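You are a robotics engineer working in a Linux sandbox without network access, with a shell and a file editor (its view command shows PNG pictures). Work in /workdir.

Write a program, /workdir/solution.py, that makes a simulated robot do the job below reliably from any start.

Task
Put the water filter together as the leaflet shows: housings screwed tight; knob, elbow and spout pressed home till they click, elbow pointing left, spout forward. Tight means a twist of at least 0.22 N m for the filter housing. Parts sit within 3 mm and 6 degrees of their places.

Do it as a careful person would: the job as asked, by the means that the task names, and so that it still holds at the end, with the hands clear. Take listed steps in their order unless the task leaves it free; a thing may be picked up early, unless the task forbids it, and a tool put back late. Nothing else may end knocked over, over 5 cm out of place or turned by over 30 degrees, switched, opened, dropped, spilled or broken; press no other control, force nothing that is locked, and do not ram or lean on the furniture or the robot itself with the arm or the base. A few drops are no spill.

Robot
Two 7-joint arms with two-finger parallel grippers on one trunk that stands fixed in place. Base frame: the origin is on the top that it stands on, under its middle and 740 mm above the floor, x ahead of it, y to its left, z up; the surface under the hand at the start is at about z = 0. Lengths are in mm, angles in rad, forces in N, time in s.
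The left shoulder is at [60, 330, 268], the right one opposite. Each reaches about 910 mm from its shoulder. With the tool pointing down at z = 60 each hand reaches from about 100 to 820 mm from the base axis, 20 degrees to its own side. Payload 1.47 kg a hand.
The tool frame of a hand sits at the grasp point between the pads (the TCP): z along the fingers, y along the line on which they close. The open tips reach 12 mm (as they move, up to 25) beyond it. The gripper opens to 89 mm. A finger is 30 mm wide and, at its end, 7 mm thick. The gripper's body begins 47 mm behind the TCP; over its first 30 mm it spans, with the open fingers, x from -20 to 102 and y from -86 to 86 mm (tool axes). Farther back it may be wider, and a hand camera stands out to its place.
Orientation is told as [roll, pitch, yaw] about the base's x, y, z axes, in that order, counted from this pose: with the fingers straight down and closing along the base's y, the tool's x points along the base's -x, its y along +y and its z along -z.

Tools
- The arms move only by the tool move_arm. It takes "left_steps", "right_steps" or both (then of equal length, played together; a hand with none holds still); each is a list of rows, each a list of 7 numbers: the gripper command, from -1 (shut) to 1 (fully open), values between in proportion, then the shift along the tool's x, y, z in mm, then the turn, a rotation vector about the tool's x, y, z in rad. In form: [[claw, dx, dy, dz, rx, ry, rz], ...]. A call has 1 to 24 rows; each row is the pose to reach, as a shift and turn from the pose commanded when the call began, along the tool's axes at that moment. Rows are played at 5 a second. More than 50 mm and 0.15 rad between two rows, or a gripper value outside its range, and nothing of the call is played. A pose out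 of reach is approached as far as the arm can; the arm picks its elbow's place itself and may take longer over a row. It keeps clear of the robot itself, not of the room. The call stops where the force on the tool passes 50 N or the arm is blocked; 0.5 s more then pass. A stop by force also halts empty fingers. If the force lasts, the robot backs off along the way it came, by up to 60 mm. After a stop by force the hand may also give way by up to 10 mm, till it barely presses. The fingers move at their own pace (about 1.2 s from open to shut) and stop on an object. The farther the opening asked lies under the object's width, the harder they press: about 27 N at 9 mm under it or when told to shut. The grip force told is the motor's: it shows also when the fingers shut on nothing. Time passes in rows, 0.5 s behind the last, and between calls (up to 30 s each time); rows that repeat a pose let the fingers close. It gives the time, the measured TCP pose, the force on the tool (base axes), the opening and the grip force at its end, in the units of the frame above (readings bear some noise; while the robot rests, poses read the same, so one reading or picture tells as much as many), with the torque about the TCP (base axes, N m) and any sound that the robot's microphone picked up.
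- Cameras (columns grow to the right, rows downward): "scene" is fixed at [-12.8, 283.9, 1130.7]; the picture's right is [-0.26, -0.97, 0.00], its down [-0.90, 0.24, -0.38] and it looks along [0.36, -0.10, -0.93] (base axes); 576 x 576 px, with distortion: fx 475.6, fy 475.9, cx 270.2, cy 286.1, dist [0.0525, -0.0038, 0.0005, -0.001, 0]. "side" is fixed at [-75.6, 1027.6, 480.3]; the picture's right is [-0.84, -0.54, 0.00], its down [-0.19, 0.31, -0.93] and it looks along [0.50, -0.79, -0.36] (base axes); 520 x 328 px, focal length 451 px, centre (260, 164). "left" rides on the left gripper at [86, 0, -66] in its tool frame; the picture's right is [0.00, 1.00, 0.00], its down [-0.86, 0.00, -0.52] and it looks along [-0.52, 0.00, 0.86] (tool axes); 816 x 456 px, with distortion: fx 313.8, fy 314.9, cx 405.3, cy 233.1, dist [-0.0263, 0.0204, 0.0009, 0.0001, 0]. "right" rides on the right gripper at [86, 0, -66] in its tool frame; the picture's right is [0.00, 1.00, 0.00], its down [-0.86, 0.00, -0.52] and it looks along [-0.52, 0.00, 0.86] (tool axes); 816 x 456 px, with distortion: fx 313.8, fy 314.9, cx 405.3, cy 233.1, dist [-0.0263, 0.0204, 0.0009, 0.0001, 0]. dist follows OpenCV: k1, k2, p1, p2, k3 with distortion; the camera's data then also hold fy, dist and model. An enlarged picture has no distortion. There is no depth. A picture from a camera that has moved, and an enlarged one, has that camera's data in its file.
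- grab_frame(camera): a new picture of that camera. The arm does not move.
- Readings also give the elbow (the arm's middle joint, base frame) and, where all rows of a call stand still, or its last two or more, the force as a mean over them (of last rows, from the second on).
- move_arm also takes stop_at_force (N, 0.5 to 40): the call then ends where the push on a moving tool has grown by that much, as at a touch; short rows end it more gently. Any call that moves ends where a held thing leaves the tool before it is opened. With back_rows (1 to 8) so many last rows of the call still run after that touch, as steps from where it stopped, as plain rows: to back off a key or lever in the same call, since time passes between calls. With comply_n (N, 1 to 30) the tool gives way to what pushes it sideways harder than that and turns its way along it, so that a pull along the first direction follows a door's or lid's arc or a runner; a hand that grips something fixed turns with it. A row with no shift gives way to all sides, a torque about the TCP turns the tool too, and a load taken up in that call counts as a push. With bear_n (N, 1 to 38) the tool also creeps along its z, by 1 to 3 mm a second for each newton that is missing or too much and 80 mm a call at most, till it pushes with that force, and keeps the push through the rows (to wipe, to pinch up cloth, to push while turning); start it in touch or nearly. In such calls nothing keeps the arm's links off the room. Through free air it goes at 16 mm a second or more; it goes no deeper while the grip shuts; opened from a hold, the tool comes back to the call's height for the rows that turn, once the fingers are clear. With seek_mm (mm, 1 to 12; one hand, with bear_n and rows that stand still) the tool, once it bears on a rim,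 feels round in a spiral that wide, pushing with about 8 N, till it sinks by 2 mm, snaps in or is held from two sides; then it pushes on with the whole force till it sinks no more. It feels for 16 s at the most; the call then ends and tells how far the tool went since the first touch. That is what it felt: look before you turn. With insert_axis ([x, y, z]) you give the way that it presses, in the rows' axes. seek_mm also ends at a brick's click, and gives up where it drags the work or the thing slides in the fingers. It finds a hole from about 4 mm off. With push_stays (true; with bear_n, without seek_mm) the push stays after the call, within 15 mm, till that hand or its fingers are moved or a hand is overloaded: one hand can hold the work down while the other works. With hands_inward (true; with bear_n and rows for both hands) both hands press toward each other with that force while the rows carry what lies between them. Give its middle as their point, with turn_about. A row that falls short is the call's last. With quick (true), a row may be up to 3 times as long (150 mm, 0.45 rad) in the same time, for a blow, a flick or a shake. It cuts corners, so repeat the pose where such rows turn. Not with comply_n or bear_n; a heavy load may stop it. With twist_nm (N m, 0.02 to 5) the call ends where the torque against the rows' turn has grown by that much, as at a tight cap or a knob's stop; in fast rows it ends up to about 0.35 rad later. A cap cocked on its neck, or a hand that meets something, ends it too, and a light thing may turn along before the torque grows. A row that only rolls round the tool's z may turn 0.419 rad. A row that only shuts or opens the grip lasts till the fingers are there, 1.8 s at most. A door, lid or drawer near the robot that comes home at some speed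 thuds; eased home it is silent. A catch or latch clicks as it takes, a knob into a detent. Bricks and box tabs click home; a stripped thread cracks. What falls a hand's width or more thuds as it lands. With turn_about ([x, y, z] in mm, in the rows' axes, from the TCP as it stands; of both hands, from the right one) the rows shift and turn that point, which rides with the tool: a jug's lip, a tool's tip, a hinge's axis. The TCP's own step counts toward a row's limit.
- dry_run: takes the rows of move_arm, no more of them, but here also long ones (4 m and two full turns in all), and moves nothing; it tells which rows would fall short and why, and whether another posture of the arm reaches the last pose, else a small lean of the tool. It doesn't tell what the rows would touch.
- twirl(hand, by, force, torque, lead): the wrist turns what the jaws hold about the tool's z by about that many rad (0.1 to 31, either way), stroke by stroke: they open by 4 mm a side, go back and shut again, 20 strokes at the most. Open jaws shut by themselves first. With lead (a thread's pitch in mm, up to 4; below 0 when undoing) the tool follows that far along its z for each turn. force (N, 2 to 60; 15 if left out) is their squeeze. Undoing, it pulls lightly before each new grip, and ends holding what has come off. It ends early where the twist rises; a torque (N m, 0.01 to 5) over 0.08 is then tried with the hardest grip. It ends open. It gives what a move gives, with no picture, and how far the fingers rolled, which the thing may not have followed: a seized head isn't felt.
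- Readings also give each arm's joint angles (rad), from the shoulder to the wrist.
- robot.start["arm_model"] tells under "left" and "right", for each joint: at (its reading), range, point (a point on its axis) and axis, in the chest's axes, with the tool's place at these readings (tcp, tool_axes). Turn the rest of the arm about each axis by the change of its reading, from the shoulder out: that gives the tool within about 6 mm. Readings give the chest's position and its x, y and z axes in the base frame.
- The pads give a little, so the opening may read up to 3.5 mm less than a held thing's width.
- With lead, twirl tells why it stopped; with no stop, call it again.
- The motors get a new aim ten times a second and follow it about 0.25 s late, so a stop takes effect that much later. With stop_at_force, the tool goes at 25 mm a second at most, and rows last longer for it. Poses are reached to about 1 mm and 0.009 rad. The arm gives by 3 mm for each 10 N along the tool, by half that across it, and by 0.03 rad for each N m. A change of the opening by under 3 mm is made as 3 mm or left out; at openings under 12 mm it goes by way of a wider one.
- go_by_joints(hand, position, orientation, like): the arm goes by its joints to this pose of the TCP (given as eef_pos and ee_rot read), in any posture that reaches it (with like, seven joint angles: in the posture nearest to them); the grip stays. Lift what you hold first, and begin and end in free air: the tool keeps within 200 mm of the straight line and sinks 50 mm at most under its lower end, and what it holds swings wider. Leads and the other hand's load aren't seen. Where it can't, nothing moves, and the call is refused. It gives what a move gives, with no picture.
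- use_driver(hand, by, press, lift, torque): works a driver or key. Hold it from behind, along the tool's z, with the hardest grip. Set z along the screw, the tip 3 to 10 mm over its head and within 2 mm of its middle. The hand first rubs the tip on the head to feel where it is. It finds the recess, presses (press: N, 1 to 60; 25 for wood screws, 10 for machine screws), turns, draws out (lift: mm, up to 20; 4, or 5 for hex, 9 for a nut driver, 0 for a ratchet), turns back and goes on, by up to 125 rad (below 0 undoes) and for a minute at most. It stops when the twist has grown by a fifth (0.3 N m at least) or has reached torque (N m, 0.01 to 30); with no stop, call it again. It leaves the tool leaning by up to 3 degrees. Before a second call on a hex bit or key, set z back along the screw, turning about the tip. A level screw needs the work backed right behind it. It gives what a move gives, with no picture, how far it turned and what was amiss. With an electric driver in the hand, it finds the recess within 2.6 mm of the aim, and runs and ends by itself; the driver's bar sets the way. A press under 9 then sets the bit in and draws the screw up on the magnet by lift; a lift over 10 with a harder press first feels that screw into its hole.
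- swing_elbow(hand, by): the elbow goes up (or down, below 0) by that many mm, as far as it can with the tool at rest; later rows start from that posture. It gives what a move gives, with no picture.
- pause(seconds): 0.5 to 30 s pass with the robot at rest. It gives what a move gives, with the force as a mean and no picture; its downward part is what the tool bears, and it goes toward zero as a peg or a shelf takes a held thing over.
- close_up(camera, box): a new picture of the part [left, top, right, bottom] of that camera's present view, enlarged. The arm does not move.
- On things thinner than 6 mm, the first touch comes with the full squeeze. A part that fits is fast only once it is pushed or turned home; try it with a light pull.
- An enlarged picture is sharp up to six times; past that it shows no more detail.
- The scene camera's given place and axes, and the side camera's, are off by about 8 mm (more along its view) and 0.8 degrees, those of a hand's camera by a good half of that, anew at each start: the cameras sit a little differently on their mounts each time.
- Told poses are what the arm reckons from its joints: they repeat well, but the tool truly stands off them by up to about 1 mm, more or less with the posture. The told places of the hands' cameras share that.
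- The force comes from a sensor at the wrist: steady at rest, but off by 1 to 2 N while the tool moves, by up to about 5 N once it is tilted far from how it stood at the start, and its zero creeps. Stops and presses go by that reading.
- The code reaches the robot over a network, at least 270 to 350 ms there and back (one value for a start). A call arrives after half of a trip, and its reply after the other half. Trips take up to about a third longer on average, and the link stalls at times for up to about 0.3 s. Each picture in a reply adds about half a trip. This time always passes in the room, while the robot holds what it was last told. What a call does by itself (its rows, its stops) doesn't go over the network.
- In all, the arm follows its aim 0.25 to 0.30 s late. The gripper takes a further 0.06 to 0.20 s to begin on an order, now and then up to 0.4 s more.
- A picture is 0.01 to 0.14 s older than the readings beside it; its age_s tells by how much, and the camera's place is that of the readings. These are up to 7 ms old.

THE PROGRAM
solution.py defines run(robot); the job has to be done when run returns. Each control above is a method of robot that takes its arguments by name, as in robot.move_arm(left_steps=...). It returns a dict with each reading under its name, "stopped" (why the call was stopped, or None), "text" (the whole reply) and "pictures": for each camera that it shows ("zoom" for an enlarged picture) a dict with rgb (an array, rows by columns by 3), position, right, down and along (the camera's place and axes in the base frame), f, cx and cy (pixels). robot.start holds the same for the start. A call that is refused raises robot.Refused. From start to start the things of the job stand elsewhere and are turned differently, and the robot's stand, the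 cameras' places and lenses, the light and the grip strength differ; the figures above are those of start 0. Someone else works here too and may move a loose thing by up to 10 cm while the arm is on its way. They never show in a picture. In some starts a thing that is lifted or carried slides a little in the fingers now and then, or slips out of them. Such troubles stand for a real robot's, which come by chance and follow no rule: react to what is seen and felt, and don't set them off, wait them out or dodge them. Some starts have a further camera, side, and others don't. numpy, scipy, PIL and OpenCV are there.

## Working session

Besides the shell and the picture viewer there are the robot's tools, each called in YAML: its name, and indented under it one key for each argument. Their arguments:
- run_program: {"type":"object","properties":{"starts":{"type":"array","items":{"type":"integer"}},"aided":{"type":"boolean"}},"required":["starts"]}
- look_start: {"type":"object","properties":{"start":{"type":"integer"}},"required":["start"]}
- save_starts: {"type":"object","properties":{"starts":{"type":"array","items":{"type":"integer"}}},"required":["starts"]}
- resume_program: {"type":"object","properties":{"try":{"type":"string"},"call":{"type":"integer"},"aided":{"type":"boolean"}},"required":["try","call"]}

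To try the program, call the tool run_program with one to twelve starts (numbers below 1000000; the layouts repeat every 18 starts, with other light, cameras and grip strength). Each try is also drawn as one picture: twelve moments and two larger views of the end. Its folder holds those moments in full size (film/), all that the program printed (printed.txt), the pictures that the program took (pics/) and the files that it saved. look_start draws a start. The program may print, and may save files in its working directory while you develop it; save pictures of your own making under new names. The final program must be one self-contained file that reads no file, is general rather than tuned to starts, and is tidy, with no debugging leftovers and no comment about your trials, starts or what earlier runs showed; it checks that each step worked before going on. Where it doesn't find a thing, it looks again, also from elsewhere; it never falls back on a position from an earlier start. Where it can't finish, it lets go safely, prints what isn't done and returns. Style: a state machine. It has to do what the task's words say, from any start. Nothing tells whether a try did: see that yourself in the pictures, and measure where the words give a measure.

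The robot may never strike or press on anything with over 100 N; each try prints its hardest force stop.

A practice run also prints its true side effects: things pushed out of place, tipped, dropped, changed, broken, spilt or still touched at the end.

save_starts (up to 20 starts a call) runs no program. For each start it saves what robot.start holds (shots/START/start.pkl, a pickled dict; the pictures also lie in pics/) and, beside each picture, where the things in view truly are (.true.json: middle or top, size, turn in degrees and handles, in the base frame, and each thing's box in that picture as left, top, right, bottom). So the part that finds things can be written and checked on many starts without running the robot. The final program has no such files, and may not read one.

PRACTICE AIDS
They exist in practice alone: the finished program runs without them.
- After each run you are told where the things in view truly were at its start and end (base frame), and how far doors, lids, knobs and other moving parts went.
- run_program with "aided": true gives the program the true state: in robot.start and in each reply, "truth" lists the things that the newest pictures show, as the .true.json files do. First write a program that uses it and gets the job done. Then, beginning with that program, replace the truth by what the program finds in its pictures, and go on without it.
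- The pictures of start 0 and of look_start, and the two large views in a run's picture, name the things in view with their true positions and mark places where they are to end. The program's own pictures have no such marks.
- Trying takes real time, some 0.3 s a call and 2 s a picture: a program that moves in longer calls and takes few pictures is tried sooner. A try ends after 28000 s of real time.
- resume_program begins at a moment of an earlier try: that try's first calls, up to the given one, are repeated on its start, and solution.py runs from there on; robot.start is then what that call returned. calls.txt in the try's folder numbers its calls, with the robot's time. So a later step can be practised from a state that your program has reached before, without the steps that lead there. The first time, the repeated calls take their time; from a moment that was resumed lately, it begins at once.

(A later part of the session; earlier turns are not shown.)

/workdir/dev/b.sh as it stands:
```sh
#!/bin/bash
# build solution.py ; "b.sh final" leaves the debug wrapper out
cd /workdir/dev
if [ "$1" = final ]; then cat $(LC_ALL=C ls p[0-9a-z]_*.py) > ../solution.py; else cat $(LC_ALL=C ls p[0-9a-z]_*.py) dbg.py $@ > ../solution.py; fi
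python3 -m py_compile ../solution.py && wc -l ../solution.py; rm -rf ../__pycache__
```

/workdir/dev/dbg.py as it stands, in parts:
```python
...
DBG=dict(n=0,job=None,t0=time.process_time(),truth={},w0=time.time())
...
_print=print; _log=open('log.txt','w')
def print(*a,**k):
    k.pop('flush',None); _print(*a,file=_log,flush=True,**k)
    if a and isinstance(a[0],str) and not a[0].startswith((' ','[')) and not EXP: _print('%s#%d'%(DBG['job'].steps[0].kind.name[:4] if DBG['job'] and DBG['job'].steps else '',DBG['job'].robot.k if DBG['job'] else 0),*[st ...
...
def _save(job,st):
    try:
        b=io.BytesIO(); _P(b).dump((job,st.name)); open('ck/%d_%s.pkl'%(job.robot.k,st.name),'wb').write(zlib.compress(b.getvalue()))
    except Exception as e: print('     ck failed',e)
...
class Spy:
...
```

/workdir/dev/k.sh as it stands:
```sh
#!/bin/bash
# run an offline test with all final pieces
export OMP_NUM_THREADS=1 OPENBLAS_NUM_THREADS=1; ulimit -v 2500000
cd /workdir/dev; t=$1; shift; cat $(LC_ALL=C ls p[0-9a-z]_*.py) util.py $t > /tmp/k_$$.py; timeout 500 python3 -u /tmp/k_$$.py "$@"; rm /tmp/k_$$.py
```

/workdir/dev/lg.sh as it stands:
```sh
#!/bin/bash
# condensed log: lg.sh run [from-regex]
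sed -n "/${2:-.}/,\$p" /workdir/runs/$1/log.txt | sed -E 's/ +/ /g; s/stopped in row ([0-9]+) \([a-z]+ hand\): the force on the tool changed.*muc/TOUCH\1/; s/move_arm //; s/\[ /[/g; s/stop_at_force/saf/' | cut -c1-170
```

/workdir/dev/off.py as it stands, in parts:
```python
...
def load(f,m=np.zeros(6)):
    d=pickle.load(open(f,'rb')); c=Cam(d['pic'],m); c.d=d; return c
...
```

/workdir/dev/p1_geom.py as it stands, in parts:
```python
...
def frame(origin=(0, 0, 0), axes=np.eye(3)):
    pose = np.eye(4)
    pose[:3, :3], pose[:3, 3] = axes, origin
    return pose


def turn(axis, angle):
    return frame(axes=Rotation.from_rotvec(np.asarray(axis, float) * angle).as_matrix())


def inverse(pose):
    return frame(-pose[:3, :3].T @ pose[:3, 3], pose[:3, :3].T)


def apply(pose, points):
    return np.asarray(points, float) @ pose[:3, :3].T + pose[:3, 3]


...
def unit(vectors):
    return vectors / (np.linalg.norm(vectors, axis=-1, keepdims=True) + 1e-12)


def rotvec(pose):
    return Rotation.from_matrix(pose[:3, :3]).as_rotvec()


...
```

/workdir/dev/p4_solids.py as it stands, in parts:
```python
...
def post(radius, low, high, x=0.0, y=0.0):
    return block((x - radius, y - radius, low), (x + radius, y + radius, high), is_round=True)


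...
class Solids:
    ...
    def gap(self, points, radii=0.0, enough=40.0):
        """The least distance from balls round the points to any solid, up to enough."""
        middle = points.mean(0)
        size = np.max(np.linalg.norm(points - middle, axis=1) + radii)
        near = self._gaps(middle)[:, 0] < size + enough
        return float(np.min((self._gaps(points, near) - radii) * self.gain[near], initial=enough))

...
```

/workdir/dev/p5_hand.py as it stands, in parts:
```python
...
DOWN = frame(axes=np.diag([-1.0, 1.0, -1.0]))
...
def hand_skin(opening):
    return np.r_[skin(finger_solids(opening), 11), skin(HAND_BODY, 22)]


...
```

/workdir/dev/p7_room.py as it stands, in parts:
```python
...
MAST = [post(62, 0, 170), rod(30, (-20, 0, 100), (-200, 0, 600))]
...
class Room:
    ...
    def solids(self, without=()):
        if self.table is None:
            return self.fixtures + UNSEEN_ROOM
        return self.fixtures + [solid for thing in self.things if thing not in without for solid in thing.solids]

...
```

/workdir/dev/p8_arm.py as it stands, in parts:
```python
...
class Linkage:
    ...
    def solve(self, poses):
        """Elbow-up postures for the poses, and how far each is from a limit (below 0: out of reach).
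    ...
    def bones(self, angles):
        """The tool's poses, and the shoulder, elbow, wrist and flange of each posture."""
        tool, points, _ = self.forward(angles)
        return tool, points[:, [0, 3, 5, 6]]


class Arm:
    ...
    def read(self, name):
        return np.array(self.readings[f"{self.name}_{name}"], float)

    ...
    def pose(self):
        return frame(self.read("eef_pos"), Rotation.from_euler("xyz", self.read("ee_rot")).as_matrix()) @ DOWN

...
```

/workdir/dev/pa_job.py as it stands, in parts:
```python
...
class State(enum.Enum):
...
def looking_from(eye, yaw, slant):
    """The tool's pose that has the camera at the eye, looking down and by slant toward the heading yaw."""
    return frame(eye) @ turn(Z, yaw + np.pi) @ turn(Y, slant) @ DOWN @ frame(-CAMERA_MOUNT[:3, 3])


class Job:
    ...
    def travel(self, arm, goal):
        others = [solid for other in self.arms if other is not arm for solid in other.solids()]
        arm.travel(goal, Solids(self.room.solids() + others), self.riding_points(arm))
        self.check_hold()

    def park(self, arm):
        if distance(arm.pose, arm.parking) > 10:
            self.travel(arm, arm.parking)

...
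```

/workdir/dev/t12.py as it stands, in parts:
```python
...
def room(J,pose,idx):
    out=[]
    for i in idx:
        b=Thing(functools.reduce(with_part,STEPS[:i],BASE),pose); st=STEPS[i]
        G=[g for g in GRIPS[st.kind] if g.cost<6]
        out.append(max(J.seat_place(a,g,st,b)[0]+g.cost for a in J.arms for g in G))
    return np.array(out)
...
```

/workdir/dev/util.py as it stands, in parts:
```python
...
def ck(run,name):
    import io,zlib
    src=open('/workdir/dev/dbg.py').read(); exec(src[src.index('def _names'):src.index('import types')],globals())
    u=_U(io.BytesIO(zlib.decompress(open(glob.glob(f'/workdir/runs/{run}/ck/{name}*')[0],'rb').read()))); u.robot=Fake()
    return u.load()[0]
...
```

View /workdir/runs/024_start28/film.png

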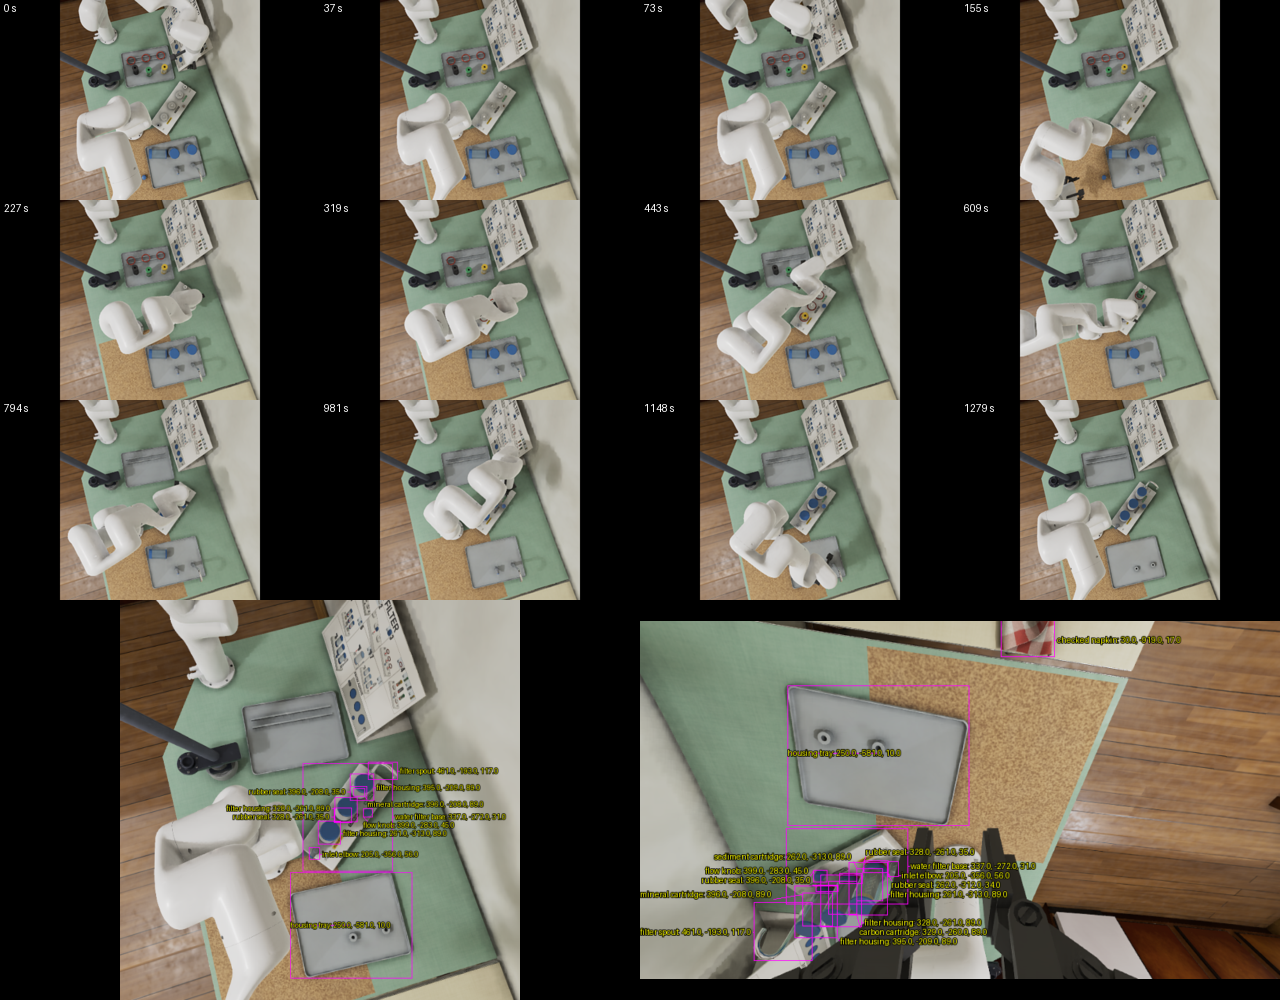

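```bash
cd /workdir/dev; cat > s1.py <<'E'
import re,glob,numpy as np,sys
for f in sorted(glob.glob('/workdir/runs/%s_start*/log.txt'%sys.argv[1])):
    st=None; grp=[]
    def flush():
        if not grp: return
        best=grp[0]
        for g in grp[1:]:
            if g[1]>best[1]+.07: best=g
        mv=best[2].copy()
        if best is grp[-1] and len(grp)==3: mv[2]-=14
        if (np.linalg.norm(mv)>2.6 or np.linalg.norm(best[3])>3.5) and 'housing' not in st: print(f.split('/')[3][4:],st,'|',' '.join('%d:m%.2f'%g[:2] for g in grp),mv.round(1),best[3])
        grp.clear()
    for l in open(f):
        m=re.match(r'\s+fit (\d+) measure_hold m(\S+) n\d+ moved \[(.*?)\] \[(.*?)\]',l)
        if m: grp.append((int(m[1]),float(m[2]),np.array(m[3].split(),float),np.array(m[4].split(),float)))
        else: flush()
        if l.startswith('['): st=' '.join(l.split()[3:6])
E
python3 s1.py 024; grep -h "left the tool" ../runs/024*/log.txt | grep '#' | cut -c1-120
```

```text
start19 ALIGN right knob | 7:m0.49 8:m0.49 9:m0.51 [-1.1  0.4 -3.1] [-0.4 -0.5  0. ]
start19 ALIGN right seal | 18:m0.66 [ 1.1 -2.1  1.2] [-1.1 -0.1  0. ]
start19 ALIGN right seal | 34:m0.40 35:m0.49 36:m0.30 [ 3.4 -1.7 -2.1] [ 0.4 -1.5 -0. ]
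start19 ALIGN right spout | 126:m0.49 127:m0.54 128:m0.62 [ -0.5  -0.3 -12.4] [-1.6 -1.  -0.6]
start20 ALIGN right knob | 7:m0.24 8:m0.17 9:m0.34 [ 4.  -3.3 -4.8] [0.2 0.4 0. ]
start22 ALIGN left seal | 25:m0.71 [ 3.2  0.4 -0.1] [ 0.3 -1.   0. ]
start24 ALIGN right seal | 24:m0.66 [-0.5  2.9  0.8] [ 0.7 -0.4  0. ]
start24 ALIGN right seal | 31:m0.63 [-1.   2.   1.4] [ 1.6 -0.1 -0. ]
start25 ALIGN left seal | 27:m0.71 [-1.4  4.9 -0.4] [-0.4 -0.5  0. ]
start25 ALIGN left seal | 34:m0.61 [ 2.2  2.4 -0.8] [ 1.  -1.2 -0. ]
start28 ALIGN right seal | 21:m0.66 [ 3.1 -2.2  0.7] [-1.2 -0.7  0. ]
start29 ALIGN right seal | 35:m0.63 [-4.  -0.7 -2.1] [ 0.2  1.5 -0. ]
start31 ALIGN right seal | 21:m0.66 [-1.2  3.6  1.5] [ 1.8 -0.2 -0. ]
start31 ALIGN right seal | 28:m0.63 [-0.4  3.   2.9] [ 2.3 -0.6  0. ]
start31 ALIGN right seal | 35:m0.63 [-1.5 -2.5  0.5] [ 0.9  0.3 -0. ]
start32 ALIGN right knob | 14:m0.17 15:m0.17 16:m0.28 [ 1.   3.9 -2.1] [-3.   1.5 -0. ]
start32 ALIGN left seal | 40:m0.57 [-2.1 -2.7 -0.1] [ 0.4 -0.4  0. ]
start33 ALIGN right seal | 23:m0.65 [0.5 2.6 0.3] [-1.  -0.5  0. ]
     #176 move_arm {} at [455.  400.8  95.4] op 0.0 F[-0.2  0.5  0.4] T[-0.09, -0.03, 0.0] stopped in row 2 (left hand):
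     #230 go_by_joints {} at [391.4 289.9 137.4] op 0.0 F[ 0.1 -0.5  0.5] T[0.04, -0.01, -0.01] stopped (left hand): the
     #575 go_by_joints {} at [296.9 536.7 340.9] op 14.7 F[-1.2 -0.4  0.7] T[0.01, -0.17, -0.05] stopped (left hand): th
     #131 go_by_joints {} at [435.6  62.5 167. ] op 0.0 F[0.3 0.1 0. ] T[-0.02, 0.04, -0.01] stopped (right hand): the h
```

```bash
cd /workdir/dev; ./lg.sh 024_start20 | grep -B26 -m1 '#381' | cut -c1-130; for r in ../runs/024*; do echo -n "${r:12}: "; grep twist_nm $r/log.txt | python3 -c "
import sys,re,numpy as np
print(' '.join('%.0f%s'%(np.hypot(*map(float,re.search(r'F\[(.*?)\]',l)[1].split()[:2])),'|' if 'stopped' in l else '') for l in sys.stdin))"; done; grep -h -A5 'twist_nm.*stopped' ../runs/024*/log.txt | grep -E '#' | sed -E 's/.*T\[.*, (.*)\] *(stopped)?.*/\2\1/' | tr '\n' ' ' | sed 's/stopped/\n/g' | head -40
```

```text
[327 t570 cpu65] GRIP right housing
 #329 {'saf': 6} at [108.3 -590.2 38.1] op 69.9 F[-0.1 -0.1 -0.4] T[0.0, 0.02, 0.0] 
[332 t581 cpu65] CARRY right housing
 to base [539.4 -245.1 37.5] [-0. -0. -68.5]
[334 t586 cpu65] ALIGN right housing
 fit 62 find_again m0.63 n58 moved [1.2 1.4 -0.3] [0.1 0. 0.5] -> [454.6 -239.5 -0.3] [-0.1 0. -173. ]
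 fit 63 measure_hold m0.62 n67 moved [-0.4 1.1 -1.5] [-0.3 -0.9 0. ] -> [539.3 -244.1 271.4] [0.5 -0.6 -68.4]
 fit 64 find_again m0.67 n103 moved [-0.3 -0.2 -0.4] [0.1 -0.1 -0.1] -> [454.3 -239.7 -0.4] [-0.1 0.1 -173.1]
 fit 65 measure_hold m0.63 n68 moved [-0.2 0.2 -0.4] [0.1 0. -0. ] -> [540.5 -242.1 229. ] [0. -0.1 -67.9]
[344 t597 cpu66] SCREW right housing
 #345 {'saf': 5} at [544.6 -253.9 144.8] op 55.1 F[-0.2 0.2 -1.9] T[0.13, 0.06, -0.03] 
 #346 {'saf': 5} at [544.6 -253.9 132.8] op 55.1 F[-0.1 0.3 -1.7] T[0.1, 0.04, -0.01] 
 #347 {'saf': 4} at [545.2 -255.5 129.4] op 55.1 F[1. -1.5 -3.3] T[0.27, -0.03, -0.02] TOUCH4 
[349 t610 cpu66] CHOOSE right housing
 chose right housing [541.1 -244.6 41.5] [0. 0.1 -128.1] grip cost 0.0 rise 42.0
[349 t610 cpu66] APPROACH right housing
 fit 66 find_again m0.60 n89 moved [0.3 -0.4 0. ] [0.3 -0.3 -0. ] -> [541.3 -245.1 94.1] [0. 0.5 -128.1]
 fit 67 find_again m0.69 n98 moved [0. -0. 0.8] [-0.2 0.2 0. ] -> [541.4 -245.1 94.8] [-0. 0.2 -128.1]
[357 t622 cpu66] GRIP right housing
 #359 {'saf': 6} at [542.2 -245.6 138.7] op 69.9 F[-0.1 -0.3 -0.3] T[0.05, 0.0, 0.0] 
[360 t629 cpu66] SCREW right housing
 #361 {'saf': 4} at [541.7 -245.1 139.2] op 55.5 F[-0.2 0.2 0.2] T[0.0, 0.02, 0.0] TOUCH3 
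 #365 {'bear_n': 4, 'twist_nm': 0.1} at [541.4 -245.6 139. ] op 55.5 F[-0.9 -0.9 3.3] T[-0.39, 0.22, 0.03] 
 #369 {'bear_n': 4, 'twist_nm': 0.1} at [542.6 -246. 135.8] op 55.9 F[-2.5 -2.9 5.1] T[-0.27, -0.04, 0.04] 
 #373 {'bear_n': 4, 'twist_nm': 0.1} at [542.9 -246.2 135.3] op 54.8 F[1.2 -5.4 3.3] T[-0.16, -0.24, 0.03] 
 #377 {'bear_n': 4, 'twist_nm': 0.1} at [543. -246.2 134.7] op 55.9 F[4.2 -7.3 3.9] T[-0.18, -0.08, 0.02] 
 #381 {'bear_n': 4, 'twist_nm': 0.1} at [543. -246.2 134.5] op 55.9 F[8. -9.4 3.6] T[-0.17, 0.01, 0.03] 
start19: 5 9 10 10 7 6 6 6 12 4| 5 7 9 12 12 12 11 10 10 2| 1| 2 3 3 3 2 3 3 2 1 1| 2|
start20: 1 4 6 8 12 10 5 3 5 7 14 7 2|
start21: 7 4 6 8 10 10 4 2 8 1| 2| 2 3 4 3 5 6 9 11 11 11 11 11 11 9 1|
start22: 2 4 7 8 4 2 2 4 6 7 0| 2 1 1 2 2 1 2 2 1 2|
start24: 3 3 5 3 5 6 8 8 5 5 1|
start25: 2 6 8 6 9 10 11 6 2 2|
start28: 3 3 4 9 11 10 8 8 13 4| 5 3 3 4 4 2 3 2 2 2| 3 1 2 1 1 1 2 1 3 1| 2|
start29: 5 6 11 9 6 5 2 5 10 4| 1| 4 6 7 8 9 9 10 11 13 1| 2| 5 7 10 12 15 13 14 15 16 17 15 3|
start30: 4 6 7 14 8 2 12 13 12 13 10 7 6 0|
start31: 3 3 3 3 3 4 3 4 5 1|
start32: 3 5 5 10 8 2 4 12 10 4| 2| 6 6 10 13 15 16 15 10 4 2 1|
start33: 

-0.01 0.14 0.12 0.25 0.34 0.47 
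0.09 
-0.09 0.04 0.12 0.25 0.33 0.61 
-0.23 
-0.69 0.26 1.1 
-0.49 0.1 0.72 
-0.24 
-0.27 0.18 0.34 0.45 0.69 
-0.19 -0.07 0.34 0.41 0.57 
-0.07 -0.15 0.25 0.23 0.22 0.47 
0.07 0.06 -0.24 0.07 0.13 0.51 
-0.57 0.62 
-0.21 0.19 0.38 0.35 0.67 
0.06 -0.11 -0.11 -0.04 0.13 0.18 
-0.21 0.18 0.22 0.46 
-0.38 
-0.34 0.49 
-0.57 
-0.15 0.2 0.35 0.55 
-0.05 
0.01 -0.12 0.2 0.0 0.33 0.45 
-0.09 0.06 0.07 0.22 0.31 0.32 
-0.32 0.24 0.39 0.39 0.58 
-0.2 0.24 -0.1 0.45 0.55 
-0.1 
-0.37 0.32 0.39 0.43 0.53 
-0.47 0.26 0.51 
```

```bash
cd /workdir/dev; ./lg.sh 024_start21 '^\[34[0-9]' | grep -v measure_hold | grep -E 'chose|to |found|^[a-z]|survey' | head -50 | cut -c1-130;  ./lg.sh 024_start21 '^\[919' | head -22 | cut -c1-130; ./lg.sh 024_start19 | grep -B9 -A12 -m1 'seal is not in' | cut -c1-130
```

```text
 chose right housing [424.8 -289.9 107.5] [179.8 -0.3 30. ] grip cost 20.0 rise 62.0
approach: the housing is not where it was
 survey 2 12 views
 found base [498.1 -38.4 1. ] [0. -0.1 32.9] True T [497. -38. 31.]
 found housing [330.7 -322.8 103.8] [-179.5 0.5 180. ] False T [331. -323. 57.]
 found housing [425. -289.9 106.8] [180. -0.4 30. ] False T [425. -289. 57.]
 found housing [193.7 -355.5 29.8] [0.1 88.6 10.2] False T [245. -346. 32.]
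 found spout [458.6 -379.5 17.5] [0.2 1.6 -69.5] True T [468. -407. 88.]
 found elbow [364.2 -412.3 17.4] [-0.1 0.3 -70.7] True T [366. -420. 28.]
 chose right housing [425. -289.9 106.8] [-179.8 0.4 -120. ] grip cost 20.0 rise 62.0
 to floor [586.2 -338.5 28. ] [-120. 90. 0.]
 chose right housing [586.2 -338.5 28. ] [-60. -90. 0.] grip cost 8.0 rise 67.0
 to base [419. -72.9 37.3] [-0.1 0.1 167.9]
screw: the housing does not go in
 to base [418.8 -72.9 35.9] [-0.2 0.3 167.9]
screw: the housing does not go in
 to floor [560. -293. 0.] [0. 0. 90.]
 chose right housing [560. -293. 0.] [0. 0. 90.] grip cost 0.0 rise 42.0
approach: the housing is not where it was
 survey 3 12 views
 found base [497.8 -38.7 0.9] [-0.1 -0.1 32.7] True T [497. -38. 31.]
 found housing [330.3 -322.8 103.6] [-179.6 0.6 180. ] False T [331. -323. 57.]
 found housing [193.3 -354.6 28.7] [0.1 88.4 9.7] False T [245. -346. 32.]
 found housing [560.9 -324.9 102.2] [179.6 -0.3 -180. ] False T [560. -325. 53.]
 found spout [458.2 -379.6 18. ] [0.2 1.9 -69.6] True T [468. -407. 88.]
 found elbow [363.5 -412.7 17.4] [-0.3 0.1 -70.3] True T [366. -420. 28.]
 chose right housing [560.9 -324.9 102.2] [-179.8 -0.4 105. ] grip cost 20.0 rise 62.0
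carry: the right arm has no clear way
 to floor [590. -375.5 28. ] [-90. 90. 0.]
 chose right housing [590. -375.5 28. ] [-90. 90. 0.] grip cost 6.0 rise 67.0
 to base [418.6 -72.8 37.1] [-0.1 -0.1 77.7]
 chose left housing [417.9 -72.8 42.1] [-0. -0. 62.7] grip cost 0.0 rise 42.0
 chose right housing [330.3 -322.8 103.6] [-179.3 0.3 -150. ] grip cost 20.0 rise 62.0
 to floor [406.2 -277.5 31.6] [120. 90. 0.]
 chose right housing [193.3 -354.6 28.7] [-0. 88.4 9.6] grip cost 10.0 rise 65.0
 to base [489.6 -26.9 36.1] [0. 0. -72.3]
 chose right housing [489.5 -28.3 43.3] [0.2 -0. -117.6] grip cost 0.0 rise 42.0
 chose right housing [406.2 -277.5 31.6] [60. -90. 0.] grip cost 10.0 rise 65.0
 to base [561. 18.6 36.4] [-0.1 0.2 122.4]
screw: the housing does not go in
 to base [559.8 20.7 36.1] [-0. 0.2 123.2]
screw: the housing does not go in
 to floor [560. -293. 0.] [0. 0. 90.]
 chose right housing [560. -293. 0.] [0. 0. 90.] grip cost 0.0 rise 42.0
 to base [560.2 20.3 36.4] [0.2 -0.1 -116.9]
screw: the housing does not go in
 to base [559.9 19.2 36.3] [0. -0. -117.3]
screw: the housing does not go in
 to floor [560. -293. 0.] [0. 0. 90.]
set_down: the housing met nothing to stand on
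[919 t1619 cpu150] RECOVER right housing
[920 t1620 cpu150] CARRY right housing
 to floor [560. -293. 0.] [0. 0. 90.]
[921 t1624 cpu150] ALIGN right housing
 fit 172 measure_hold m0.37 n57 moved [0.3 0.8 0. ] [2. -0.1 -0. ] -> [560. -292.6 142.7] [0.1 -2.1 90.2]
 fit 173 measure_hold m0.37 n57 moved [0.3 0.8 0. ] [2. -0.1 -0. ] -> [560. -292.6 142.6] [0.1 -2.1 90.2]
 fit 174 measure_hold m0.44 n65 moved [0.5 2. 0.1] [1.5 -0. -0. ] -> [560.2 -291.5 128.7] [0.2 -1.6 90.2]
 fit 175 measure_hold m0.43 n64 moved [-0.5 -1.4 1. ] [0.1 0.1 -0. ] -> [559.3 -294.2 101.1] [0. 0.1 89.9]
 fit 176 measure_hold m0.43 n63 moved [-0.5 -1.5 1.4] [0.2 0.2 -0. ] -> [559.3 -294.4 101.4] [0.1 0. 89.9]
 fit 177 measure_hold m0.23 n39 moved [-0.5 3.5 5.4] [-1.4 1. 0. ] -> [559.2 -289.4 91.4] [0.9 1.6 89.9]
[927 t1630 cpu151] SET_DOWN right housing
 #928 {'saf': 4} at [560. -291.7 100.8] op 54.0 F[0.2 -0.4 -0.6] T[0.07, 0.03, 0.0] 
set_down: the housing met nothing to stand on
[928 t1633 cpu151] RECOVER right housing
[929 t1634 cpu151] CARRY right housing
 to floor [560. -293. 0.] [0. 0. 90.]
[930 t1636 cpu152] ALIGN right housing
 fit 178 measure_hold m0.53 n75 moved [0.1 0.4 -0.3] [0.1 0.1 -0. ] -> [559.9 -292.7 142.8] [0.2 -0. 89.9]
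 fit 179 measure_hold m0.48 n70 moved [0. 0.9 -1.3] [-0.1 -0. 0. ] -> [559.8 -292.2 141.8] [0.1 0.2 89.9]
 fit 180 measure_hold m0.37 n57 moved [0.3 2.8 8.8] [-0.9 0.1 0. ] -> [560.2 -290.3 138. ] [0.3 1. 89.9]
 fit 181 measure_hold m0.44 n64 moved [-0.3 -0.1 0.9] [0.1 0.1 0. ] -> [559.5 -292.7 101. ] [-0. -0.1 90.3]
 fit 182 measure_hold m0.36 n53 moved [-0. -1.1 4.8] [2.9 0.4 0. ] -> [559.8 -293.7 104.9] [0.3 -2.9 90.3]
 fit 28 find_again m0.78 n53 moved [0.8 0. 0.6] [-0.5 -0.1 0. ] -> [369.9 -271.1 35. ] [-0.1 -0.4 -65.7]
[181 t321 cpu53] INSPECT right seal
[181 t321 cpu53] CHOOSE right seal
 chose right seal [138.6 112.8 7.3] [-0. -0.2 -90. ] grip cost 5.699999999999999 rise 19.0
[181 t321 cpu55] APPROACH right seal
 fit 29 find_again m0.61 n66 moved [1.6 -0.3 3. ] [-0.5 0.2 -0. ] -> [140.2 112.5 12.8] [-0.2 -0.6 -90. ]
 fit 30 find_again m0.66 n70 moved [0.2 0.5 0.8] [0.2 -0.1 -0. ] -> [140.4 113. 13.6] [-0.2 -0.4 -90. ]
[188 t332 cpu56] GRIP right seal
 #190 {'saf': 6} at [164.7 113.7 128. ] op 19.8 F[0. 0.1 0.6] T[0.03, 0.0, 0.01] 
grip: the seal is not in the fingers
[191 t337 cpu56] RECOVER right seal
[194 t341 cpu56] SURVEY right seal
 survey 2 3 views
 found seal [139.7 113.7 14.9] [-0. -0.2 -90. ] True T [140. 114. 15.]
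 found sediment cartridge [331.7 -7.6 5.1] [0.1 -0.1 0. ] True T [333. -8. 47.]
 found mineral cartridge [232.4 -2.5 4.6] [-0.6 0. -0. ] True T [233. -2. 47.]
 found carbon cartridge [151.4 46.5 5.5] [0.2 0.2 0. ] True T [152. 46. 47.]
[210 t375 cpu57] MAKE_ROOM left seal
[210 t375 cpu57] INSPECT left seal
[210 t375 cpu57] CHOOSE left seal
 chose right seal [139.7 113.7 14.9] [0.1 0.1 135. ] grip cost 5.699999999999999 rise 19.0
[213 t386 cpu59] APPROACH right seal
```

```bash
cd /workdir/dev; cat > x2.py <<'E'
def _run(robot):
    spy=Spy(robot); J=Job(spy); DBG['job']=J
    for arm in sorted(J.arms,key=lambda a:-a.pose[2,3]): J.park(arm)
    J.room.table=1; J.room.things=[]
    def P(p,z,x):
        z=unit(np.array(z,float)); x=unit(np.array(x,float)-z*(z@x)); return frame(p,np.c_[x,np.cross(z,x),z])
    L,R=J.arms
    for a,g in ((R,P((204.8,257.7,189),(0,0,-1),(.26,.97,0))),(R,P((155,135,147.7),(.21,-.21,-.95),(.68,-.67,.3))),(L,P((212,-332,140),(-.07,-.29,-.95),(-.74,.65,-.15))),(R,P((164.7,113.7,41),(-.3,0,-.95),(-.95,0,.3)))):
        J.arm=a; J.travel(a,looking_from((380,100*a.side,430),0,.3))
        ch=inverse(a.aim)@g
        r=spy.dry_run(**{a.name+'_steps':[[1,*ch[:3,3],*rotvec(ch)]]}); _print('DRY',{k:v for k,v in r.items() if k!='pictures'})
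        q=a.linkage.solve(g)[0][0]
        try:
            r=spy.go_by_joints(hand=a.name,position=g[:3,3].tolist(),orientation=Rotation.from_matrix((g@DOWN)[:3,:3]).as_euler('xyz').tolist(),like=q.tolist()); a.readings.update(r); a.aim=a.pose; _print('OK',a.pose[:3,3],a.read('joint angles'),q)
        except spy.Refused as e: _print('REF',e)
        J.park(a)
E
./b.sh x2.py
```

```text
2129 ../solution.py
```

run_program:
  starts: [30]

```text
start 30: the program ran to its end; ended at 69 s after 31 calls; force stops 0; side effects: none; picture: runs/025_start30/film.png
truly, at the start (base frame, mm): water filter base middle [475.0, 9.0, 31.0], turned 27.0 degrees; rubber seal middle [236.0, 399.0, 15.0], turned 3.0 degrees; sediment cartridge middle [441.0, 300.0, 47.0], turned 3.0 degrees; rubber seal middle [336.0, 404.0, 15.0], turned 3.0 degrees; carbon cartridge middle [205.0, 257.0, 47.0], turned -25.0 degrees; rubber seal middle [436.0, 409.0, 15.0], turned 3.0 degrees; mineral cartridge middle [341.0, 295.0, 47.0], turned 3.0 degrees; filter housing middle [257.0, -303.0, 32.0], turned -25.0 degrees; filter housing middle [362.0, -240.0, 57.0], turned -9.0 degrees; filter housing middle [460.0, -256.0, 57.0], turned -9.0 degrees; filter spout middle [440.0, -381.0, 88.0], turned -9.0 degrees; inlet elbow middle [345.0, -342.0, 28.0], turned 81.0 degrees; flow knob middle [129.0, -220.0, 9.0], turned 137.0 degrees; housing tray middle [353.0, -295.0, 10.0], turned -99.0 degrees; cartridge tray middle [338.0, 350.0, 6.0], turned -87.0 degrees; water filter leaflet middle [632.0, 469.0, 133.0], turned -92.0 degrees
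truly, at the end (base frame, mm): water filter base middle [475.0, 9.0, 31.0], turned 27.0 degrees; rubber seal middle [236.0, 399.0, 15.0], turned 3.0 degrees; sediment cartridge middle [441.0, 300.0, 47.0], turned 3.0 degrees; rubber seal middle [336.0, 404.0, 15.0], turned 3.0 degrees; carbon cartridge middle [205.0, 257.0, 47.0], turned -25.0 degrees; rubber seal middle [436.0, 409.0, 15.0], turned 3.0 degrees; mineral cartridge middle [341.0, 295.0, 47.0], turned 3.0 degrees; filter housing middle [257.0, -303.0, 32.0], turned -25.0 degrees; filter housing middle [362.0, -240.0, 57.0], turned -9.0 degrees; filter housing middle [460.0, -256.0, 57.0], turned -9.0 degrees; filter spout middle [440.0, -381.0, 88.0], turned -9.0 degrees; inlet elbow middle [345.0, -342.0, 28.0], turned 81.0 degrees; flow knob middle [129.0, -220.0, 9.0], turned 137.0 degrees; checked napkin middle [130.0, -619.0, 17.0], its own corners [[77.0, -616.0, 25.0], [139.0, -707.0, 3.0], [106.0, -661.0, 32.0], [70.0, -508.0, 3.0]], 19% lying open
DRY {'stopped': None, 'text': 'right hand would fall short: row 1 (row 1: the arm would meet the other arm; short by 46.0 mm and 0.157 rad; no clear posture reaches the last pose from here; it does with the tool turned by [0.454, 0.262, 0.0] rad about the base axes)', 'right hand would fall short': 'row 1 (row 1: the arm would meet the other arm; short by 46.0 mm and 0.157 rad; no clear posture reaches the last pose from here; it does with the tool turned by [0.454, 0.262, 0.0] rad about the base axes)'}
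REF it found no way there; nothing moved
DRY {'stopped': None, 'text': 'right hand would fall short: row 1 (row 1: the arm would meet the other arm; short by 9.0 mm and 0.017 rad; no clear posture reaches the last pose from here; it does with the tool turned by [0.175, -0.175, 0.07] rad about the base axes)', 'right hand would fall short': 'row 1 (row 1: the arm would meet the other arm; short by 9.0 mm and 0.017 rad; no clear posture reaches the last pose from here; it does with the tool turned by [0.175, -0.175, 0.07] rad about the base axes)'}
REF it found no way there; nothing moved
DRY {'stopped': None, 'text': 'left hand would fall short: row 1 (row 1: the arm would meet the other arm; short by 100.0 mm and 0.506 rad; no clear posture reaches the last pose from here; it does with the tool turned by [-0.017, 0.244, -0.07] rad about the base axes)', 'left hand would fall short': 'row 1 (row 1: the arm would meet the other arm; short by 100.0 mm and 0.506 rad; no clear posture reaches the last pose from here; it does with the tool turned by [-0.017, 0.244, -0.07] rad about the base axes)'}
REF it found no way there; nothing moved
DRY {'stopped': None, 'text': "right hand would fall short: row 1 (row 1: the arm would meet the robot's body; short by 74.0 mm and 0.576 rad; another posture of the arm reaches the last pose)", 'right hand would fall short': "row 1 (row 1: the arm would meet the robot's body; short by 74.0 mm and 0.576 rad; another posture of the arm reaches the last pose)"}
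OK [164.4 113.1  41. ] [ 1.2  0.3  0.1  2.2  0.4  0.8 -2.2] [ 1.2  0.3  0.   2.2  0.4  0.8 -2.2]
```

```bash
cd /workdir/dev; cat > x2.py <<'E'
def _run(robot):
    spy=Spy(robot); J=Job(spy); DBG['job']=J
    for arm in sorted(J.arms,key=lambda a:-a.pose[2,3]): J.park(arm)
    J.room.table=1; J.room.things=[]
    out=[]; rng=np.random.default_rng(1)
    for a in J.arms:
        J.arm=a; J.travel(a,looking_from((480,100*a.side,430),0,0))
        o=[b for b in J.arms if b is not a][0]
        for i in range(130):
            tgt=[o.linkage.shoulder*(1,1,0),np.zeros(3),a.linkage.shoulder*(1,1,0)][0 if i%13<7 else 1 if i%13<10 else 2]
            d=turn(Z,rng.uniform(-.3,1.1)*a.side if i%13<7 else rng.uniform(-.9,.9) if i%13<10 else rng.uniform(-1.4,1.4))[:3,0]
            z=rng.choice([40,100,200,350]); R=turn(Z,np.pi+rng.uniform(-2,2)-a.side*.6*(i%13<7))@turn(Y,rng.choice([0,0,.3,-.3,.6,-.6]))@DOWN
            A=frame(tgt+330*d+z*Z)@R; B=frame(tgt+60*d+z*Z)@R
            rows=[[1,*c[:3,3],*rotvec(c)] for c in (inverse(a.aim)@A,inverse(a.aim)@B)]
            try: r=spy.dry_run(**{a.name+'_steps':rows})['text']
            except spy.Refused as e: r='REF %s'%e
            out.append((a.name,A,B,r))
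        J.park(a)
    pickle.dump(out,open('probe.pkl','wb')); _save(J,State.PARK)
E
./b.sh x2.py
```

```text
2132 ../solution.py
```

run_program:
  starts: [30]
  aided: true

```text
start 30: the program ran to its end; ended at 118 s after 274 calls; force stops 0; side effects: none; picture: runs/026_start30/film.png
truly, at the start (base frame, mm): water filter base middle [475.0, 9.0, 31.0], turned 27.0 degrees; rubber seal middle [236.0, 399.0, 15.0], turned 3.0 degrees; sediment cartridge middle [441.0, 300.0, 47.0], turned 3.0 degrees; rubber seal middle [336.0, 404.0, 15.0], turned 3.0 degrees; carbon cartridge middle [205.0, 257.0, 47.0], turned -25.0 degrees; rubber seal middle [436.0, 409.0, 15.0], turned 3.0 degrees; mineral cartridge middle [341.0, 295.0, 47.0], turned 3.0 degrees; filter housing middle [257.0, -303.0, 32.0], turned -25.0 degrees; filter housing middle [362.0, -240.0, 57.0], turned -9.0 degrees; filter housing middle [460.0, -256.0, 57.0], turned -9.0 degrees; filter spout middle [440.0, -381.0, 88.0], turned -9.0 degrees; inlet elbow middle [345.0, -342.0, 28.0], turned 81.0 degrees; flow knob middle [129.0, -220.0, 9.0], turned 137.0 degrees; housing tray middle [353.0, -295.0, 10.0], turned -99.0 degrees; cartridge tray middle [338.0, 350.0, 6.0], turned -87.0 degrees; water filter leaflet middle [632.0, 469.0, 133.0], turned -92.0 degrees
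truly, at the end (base frame, mm): water filter base middle [475.0, 9.0, 31.0], turned 27.0 degrees; rubber seal middle [236.0, 399.0, 15.0], turned 3.0 degrees; sediment cartridge middle [441.0, 300.0, 47.0], turned 3.0 degrees; rubber seal middle [336.0, 404.0, 15.0], turned 3.0 degrees; carbon cartridge middle [205.0, 257.0, 47.0], turned -25.0 degrees; rubber seal middle [436.0, 409.0, 15.0], turned 3.0 degrees; mineral cartridge middle [341.0, 295.0, 47.0], turned 3.0 degrees; filter housing middle [257.0, -303.0, 32.0], turned -25.0 degrees; filter housing middle [362.0, -240.0, 57.0], turned -9.0 degrees; filter housing middle [460.0, -256.0, 57.0], turned -9.0 degrees; filter spout middle [440.0, -381.0, 88.0], turned -9.0 degrees; inlet elbow middle [345.0, -342.0, 28.0], turned 81.0 degrees; flow knob middle [129.0, -220.0, 9.0], turned 137.0 degrees; checked napkin middle [130.0, -619.0, 17.0], its own corners [[77.0, -616.0, 25.0], [139.0, -707.0, 3.0], [106.0, -661.0, 32.0], [70.0, -508.0, 3.0]], 19% lying open
```

```bash
cd /workdir/dev; cat > t19.py <<'E'
J=ck('026_start30','*PARK'); D=pickle.load(open('/workdir/runs/026_start30/probe.pkl','rb'))
import collections
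print(collections.Counter(re.sub(r'[-\d.]+','#',r)[:150] for *_,r in D).most_common(6))
rows=[]
for name,A,B,r in D:
    if 'row 1' in r: continue
    m=re.search(r'row 2: (.*?); short by ([\d.]+) mm and ([\d.]+) rad',r)
    if not m: continue
    a=[x for x in J.arms if x.name==name][0]; o=[x for x in J.arms if x is not a][0]
    P=B.copy(); P[:3,3]+=unit(A[:3,3]-B[:3,3])*float(m[2])
    q,l=a.linkage.solve(P); H=hand_skin(89)
    def g(sol):
        S=Solids(sol); tool,b=a.linkage.bones(q); _,e,w,f=b[0]
        return S.gap(apply(tool[0],H),enough=300),S.gap(np.r_[np.linspace(e,w,7),[f]],a.LINK_RADIUS+np.array([10,3,0,0,0,0,0,-15]),enough=300)
    sh=lambda x:[post(70,0,330,*x.linkage.shoulder[:2])]
    rows.append((m[1][-22:],name[0],P[:3,3].round(),float(m[3]),round(l[0],2),np.round(g(sh(o))),np.round(g(o.solids(o.parked)[:1])),np.round(g(MAST)),np.round(g(sh(a)))))
rows.sort(key=lambda r:r[0])
for k,grp in itertools.groupby(rows,key=lambda r:r[0]):
    grp=list(grp); print('==',k,len(grp))
    for r in grp[:45 if 'other' in k else 22]: print('  ',*r[1:])
print(o.linkage.bones(o.parked)[1])
E
./k.sh t19.py
```

```text
[('every row is in reach', 48), ('left hand would fall short: row # (row #: the arm would meet the other arm; short by # mm and # rad; no clear posture reaches the last pose from here)', 40), ('right hand would fall short: row # (row #: the arm would meet the other arm; short by # mm and # rad; no clear posture reaches the last pose from here', 37), ("right hand would fall short: row # (row #: the arm would meet the robot's body; short by # mm and # rad; no clear posture reaches the last pose from h", 36), ("left hand would fall short: row # (row #: the arm would meet the robot's body; short by # mm and # rad; no clear posture reaches the last pose from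 he", 28), ('right hand would fall short: row #, # (row #: the arm is stretched; short by # mm and # rad; no clear posture reaches the last pose from here)', 26)]
==  meet the robot's body 64
   l [ 207. -306.  100.] 0.0 1.16 [-6. 53.] [35. 63.] [183.  94.] [300. 134.]
   l [ 70. -29. 100.] 0.0 0.2 [121. 144.] [120. 153.] [-29.  41.] [205. 124.]
   l [145. 413. 100.] 0.0 -1.0 [300. 300.] [300. 300.] [300.  46.] [  6. -16.]
   l [ 96. 207. 200.] 0.0 0.25 [300. 300.] [300. 300.] [111. 204.] [-8. 36.]
   l [ 78.  32. 100.] 0.0 0.79 [163. 189.] [166. 193.] [-37.  44.] [183. 122.]
   l [ 90. 206. 100.] 0.0 0.2 [288. 300.] [290. 300.] [48. 62.] [ 4. 32.]
   l [ 137. -241.  100.] 0.0 1.43 [-0. 69.] [52. 79.] [152. 193.] [300. 132.]
   l [ 85.  30. 100.] 0.0 0.61 [156. 200.] [172. 209.] [-43.  28.] [197.  96.]
   l [ 87.   1. 100.] 0.0 0.22 [211. 277.] [230. 288.] [-44.   7.] [123.  17.]
   l [ 91. 444. 100.] 0.0 -1.0 [300. 286.] [300. 256.] [300. 123.] [  3. -15.]
   l [ 68.  61. 100.] 0.0 0.25 [243. 274.] [257. 281.] [-41.  38.] [135.  27.]
   l [290. 400.  40.] 0.0 -1.0 [300. 300.] [300. 300.] [300. 218.] [ 64. -32.]
   l [ 166. -196.   40.] 0.0 0.91 [-4. 35.] [59. 65.] [75. 59.] [300. 135.]
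   l [ 154. -237.   40.] 0.0 1.39 [ 9. 45.] [52. 64.] [163. 155.] [300. 132.]
   l [209. 345. 100.] 0.0 -1.0 [300. 300.] [300. 300.] [253. 276.] [  5. -17.]
   l [ 147. -184.   40.] 0.0 0.79 [-11.  22.] [42. 53.] [63. 60.] [300. 134.]
   l [111. -23.  40.] 0.0 0.5 [131. 194.] [166. 209.] [-36.   8.] [226.  75.]
   l [ 74. -42. 100.] 0.0 0.58 [133. 180.] [150. 188.] [-18.  25.] [210.  90.]
   l [62. 51. 40.] 0.0 0.24 [204. 264.] [232. 279.] [-34. -20.] [149.  17.]
   l [187. 119.  40.] 0.0 -1.0 [296. 300.] [300. 300.] [ 67. 105.] [ 86. -30.]
   l [ 79.  39. 100.] 0.0 0.32 [191. 253.] [206. 260.] [-44.  37.] [162.  40.]
   l [110. 184. 200.] 0.0 0.21 [300. 300.] [300. 300.] [103. 162.] [-3. 37.]
== (1 is at the shoulder) 16
   l [200. 336. 100.] 0.0 -1.0 [300. 300.] [300. 300.] [286. 230.] [ 19. -17.]
   l [ 91. 499.  40.] 0.0 -1.0 [300. 300.] [300. 299.] [300. 116.] [ 77. -26.]
   l [ 84. 467. 100.] 0.0 -1.0 [300. 234.] [300. 232.] [300.  11.] [ 18. -18.]
   l [101. 196. 100.] 0.0 -1.0 [300. 300.] [300. 300.] [ 88. 164.] [ 19. -17.]
   l [294. 329. 100.] 0.0 -1.0 [300. 300.] [300. 300.] [300. 247.] [ 77. -16.]
   l [122. 558. 100.] 0.0 -1.0 [300. 300.] [300. 272.] [300.  57.] [ 77. -16.]
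   l [296. 345. 100.] 0.0 -1.0 [300. 300.] [300. 300.] [300. 221.] [ 77. -16.]
   r [ 225. -238.  100.] 0.0 -1.0 [300. 300.] [300. 300.] [198. 223.] [ 40. -10.]
   r [ 177. -253.  100.] 0.0 -1.0 [300. 300.] [300. 300.] [177. 237.] [ 18. -17.]
   r [ 186. -504.  200.] 0.0 -1.0 [300. 223.] [300. 225.] [300.  25.] [ 18. -25.]
   r [ 101. -497.   40.] 0.0 -1.0 [300. 300.] [300. 300.] [300. 108.] [ 76. -26.]
   r [ 253. -189.   40.] 0.0 -1.0 [300. 300.] [300. 300.] [178. 196.] [ 86. -33.]
   r [ 229. -362.   40.] 0.0 -1.0 [300. 300.] [300. 300.] [300. 191.] [ 73. -26.]
   r [ 283. -370.   40.] 0.0 -1.0 [300. 300.] [300. 300.] [240. 265.] [ 57. -29.]
   r [ 134. -211.  100.] 0.0 -1.0 [300. 300.] [300. 300.] [124. 187.] [ 18. -17.]
   r [ 229. -362.   40.] 0.0 -1.0 [300. 300.] [300. 300.] [300. 191.] [ 84. -26.]
== the arm is stretched 1
   l [ 191. -163.  350.] 0.0 0.44 [ 79. 164.] [ 53. 107.] [249. 193.] [300. 135.]
== uld meet the other arm 77
   l [ 134. -207.   40.] 0.0 1.21 [-10.  27.] [37. 45.] [126. 105.] [300. 134.]
   l [ 165. -209.  100.] 0.0 1.12 [-4. 35.] [28. 45.] [121. 124.] [300. 139.]
   l [ 244. -266.  350.] 0.0 0.81 [ 67. 164.] [44. 68.] [300. 185.] [300. 132.]
   l [ 198. -249.  350.] 0.0 0.96 [ 71. 145.] [30. 42.] [264. 192.] [300. 135.]
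   l [ 216. -262.  200.] 0.0 1.54 [69. 98.] [ 76. 103.] [212. 211.] [300. 134.]
   l [ 169. -218.  350.] 0.0 1.07 [ 68. 143.] [21. 30.] [233. 195.] [300. 141.]
   l [ 256. -322.  200.] 0.0 1.42 [ 50. 113.] [ 58. 118.] [260. 203.] [300. 136.]
   l [ 174. -197.  100.] 0.0 0.99 [45. 58.] [57. 67.] [114. 159.] [300. 138.]
   l [ 245. -343.   40.] 0.0 1.24 [21. 60.] [73. 71.] [266. 142.] [300. 134.]
   l [ 213. -209.  200.] 0.0 1.45 [37. 80.] [43. 81.] [209. 197.] [300. 140.]
   l [ 212. -285.  100.] 0.0 0.95 [22. 63.] [51. 67.] [261. 155.] [300. 139.]
   l [ 149. -279.  100.] 0.0 1.41 [13. 69.] [46. 78.] [174. 190.] [300. 132.]
   l [ 245. -291.  100.] 0.0 1.4 [28. 67.] [48. 76.] [228. 168.] [300. 133.]
   l [ 257. -302.  200.] 0.0 1.12 [70. 84.] [78. 69.] [292. 179.] [300. 133.]
   l [ 189. -101.  350.] 0.0 0.93 [119. 142.] [14. 60.] [187. 145.] [300. 153.]
   l [ 169. -226.  200.] 0.0 0.85 [47. 77.] [52. 78.] [148. 185.] [300. 147.]
   l [ 204. -156.  200.] 0.0 0.37 [62. 70.] [46. 65.] [140. 183.] [300. 139.]
   l [ 245. -210.  350.] 0.0 1.3 [ 75. 144.] [40. 68.] [248. 187.] [300. 159.]
   l [ 304. -272.  200.] 0.0 1.06 [57. 94.] [65. 57.] [265. 170.] [300. 133.]
   l [ 252. -265.  100.] 0.0 1.35 [36. 67.] [58. 76.] [214. 168.] [300. 134.]
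   l [ 337. -262.  200.] 0.0 1.53 [80. 94.] [56. 90.] [272. 194.] [300. 135.]
   l [ 195. -316.  100.] 0.0 1.26 [-12.  52.] [37. 62.] [188. 110.] [300. 133.]
   l [ 243. -108.  100.] 0.0 1.19 [44. 90.] [49. 90.] [ 95. 134.] [300. 138.]
   l [ 210. -240.   40.] 0.0 1.43 [26. 58.] [62. 73.] [195. 150.] [300. 132.]
   l [ 262. -188.   40.] 0.0 1.42 [42. 86.] [68. 94.] [167. 154.] [300. 132.]
   l [ 226. -278.  200.] 0.0 1.28 [ 53. 121.] [ 66. 125.] [210. 208.] [300. 140.]
   l [ 146. -217.  100.] 0.0 1.1 [-13.  69.] [ 7. 79.] [106. 136.] [300. 140.]
   l [ 173. -155.   40.] 0.0 1.28 [ 4. 47.] [28. 66.] [ 86. 121.] [300. 134.]
   l [ 273. -189.  200.] 0.0 1.58 [50. 95.] [58. 81.] [193. 195.] [300. 137.]
   l [ 242. -131.  350.] 0.0 0.69 [118. 139.] [20. 15.] [228. 176.] [300. 135.]
   l [ 203. -224.  200.] 0.0 1.03 [ 57. 137.] [ 63. 140.] [157. 196.] [300. 143.]
   l [ 213. -233.  100.] 0.0 1.44 [25. 64.] [43. 73.] [194. 177.] [300. 134.]
   l [ 137. -203.  100.] 0.0 1.39 [ 0. 50.] [32. 59.] [136. 171.] [300. 135.]
   l [ 240. -291.  100.] 0.0 1.33 [54. 63.] [63. 65.] [244. 174.] [300. 133.]
   l [ 184. -146.  100.] 0.0 1.37 [60. 76.] [67. 85.] [126. 173.] [300. 135.]
   l [ 270. -342.  100.] 0.0 1.32 [43. 71.] [63. 76.] [283. 175.] [300. 133.]
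   l [ 243. -213.  200.] 0.0 1.39 [ 61. 144.] [ 67. 148.] [194. 232.] [300. 141.]
   l [ 175. -195.  200.] 0.0 0.99 [47. 62.] [51. 61.] [139. 179.] [300. 144.]
   l [ 284. -347.  100.] 0.0 1.27 [62. 67.] [70. 72.] [297. 171.] [300. 133.]
   l [ 226. -220.  350.] 0.0 1.37 [ 94. 140.] [10. 38.] [264. 186.] [300. 140.]
   r [175. 286.  40.] 0.0 1.21 [18. 46.] [64. 62.] [211. 161.] [300. 134.]
   r [157. 148. 350.] 0.0 1.31 [ 81. 150.] [25. 46.] [195. 163.] [300. 156.]
   r [216. 156. 100.] 0.0 1.11 [61. 79.] [61. 89.] [111. 148.] [300. 140.]
   r [224. 217. 350.] 0.0 1.28 [ 73. 166.] [42. 78.] [266. 213.] [300. 139.]
   r [199. 256. 350.] 0.0 1.44 [ 71. 176.] [ 70. 123.] [266. 243.] [300. 141.]
[[[ 60.1  329.9  268.1 ]
  [ 55.61 293.06 563.5 ]
  [ 96.71 631.73 646.74]
  [105.88 707.14 549.8 ]]]
```

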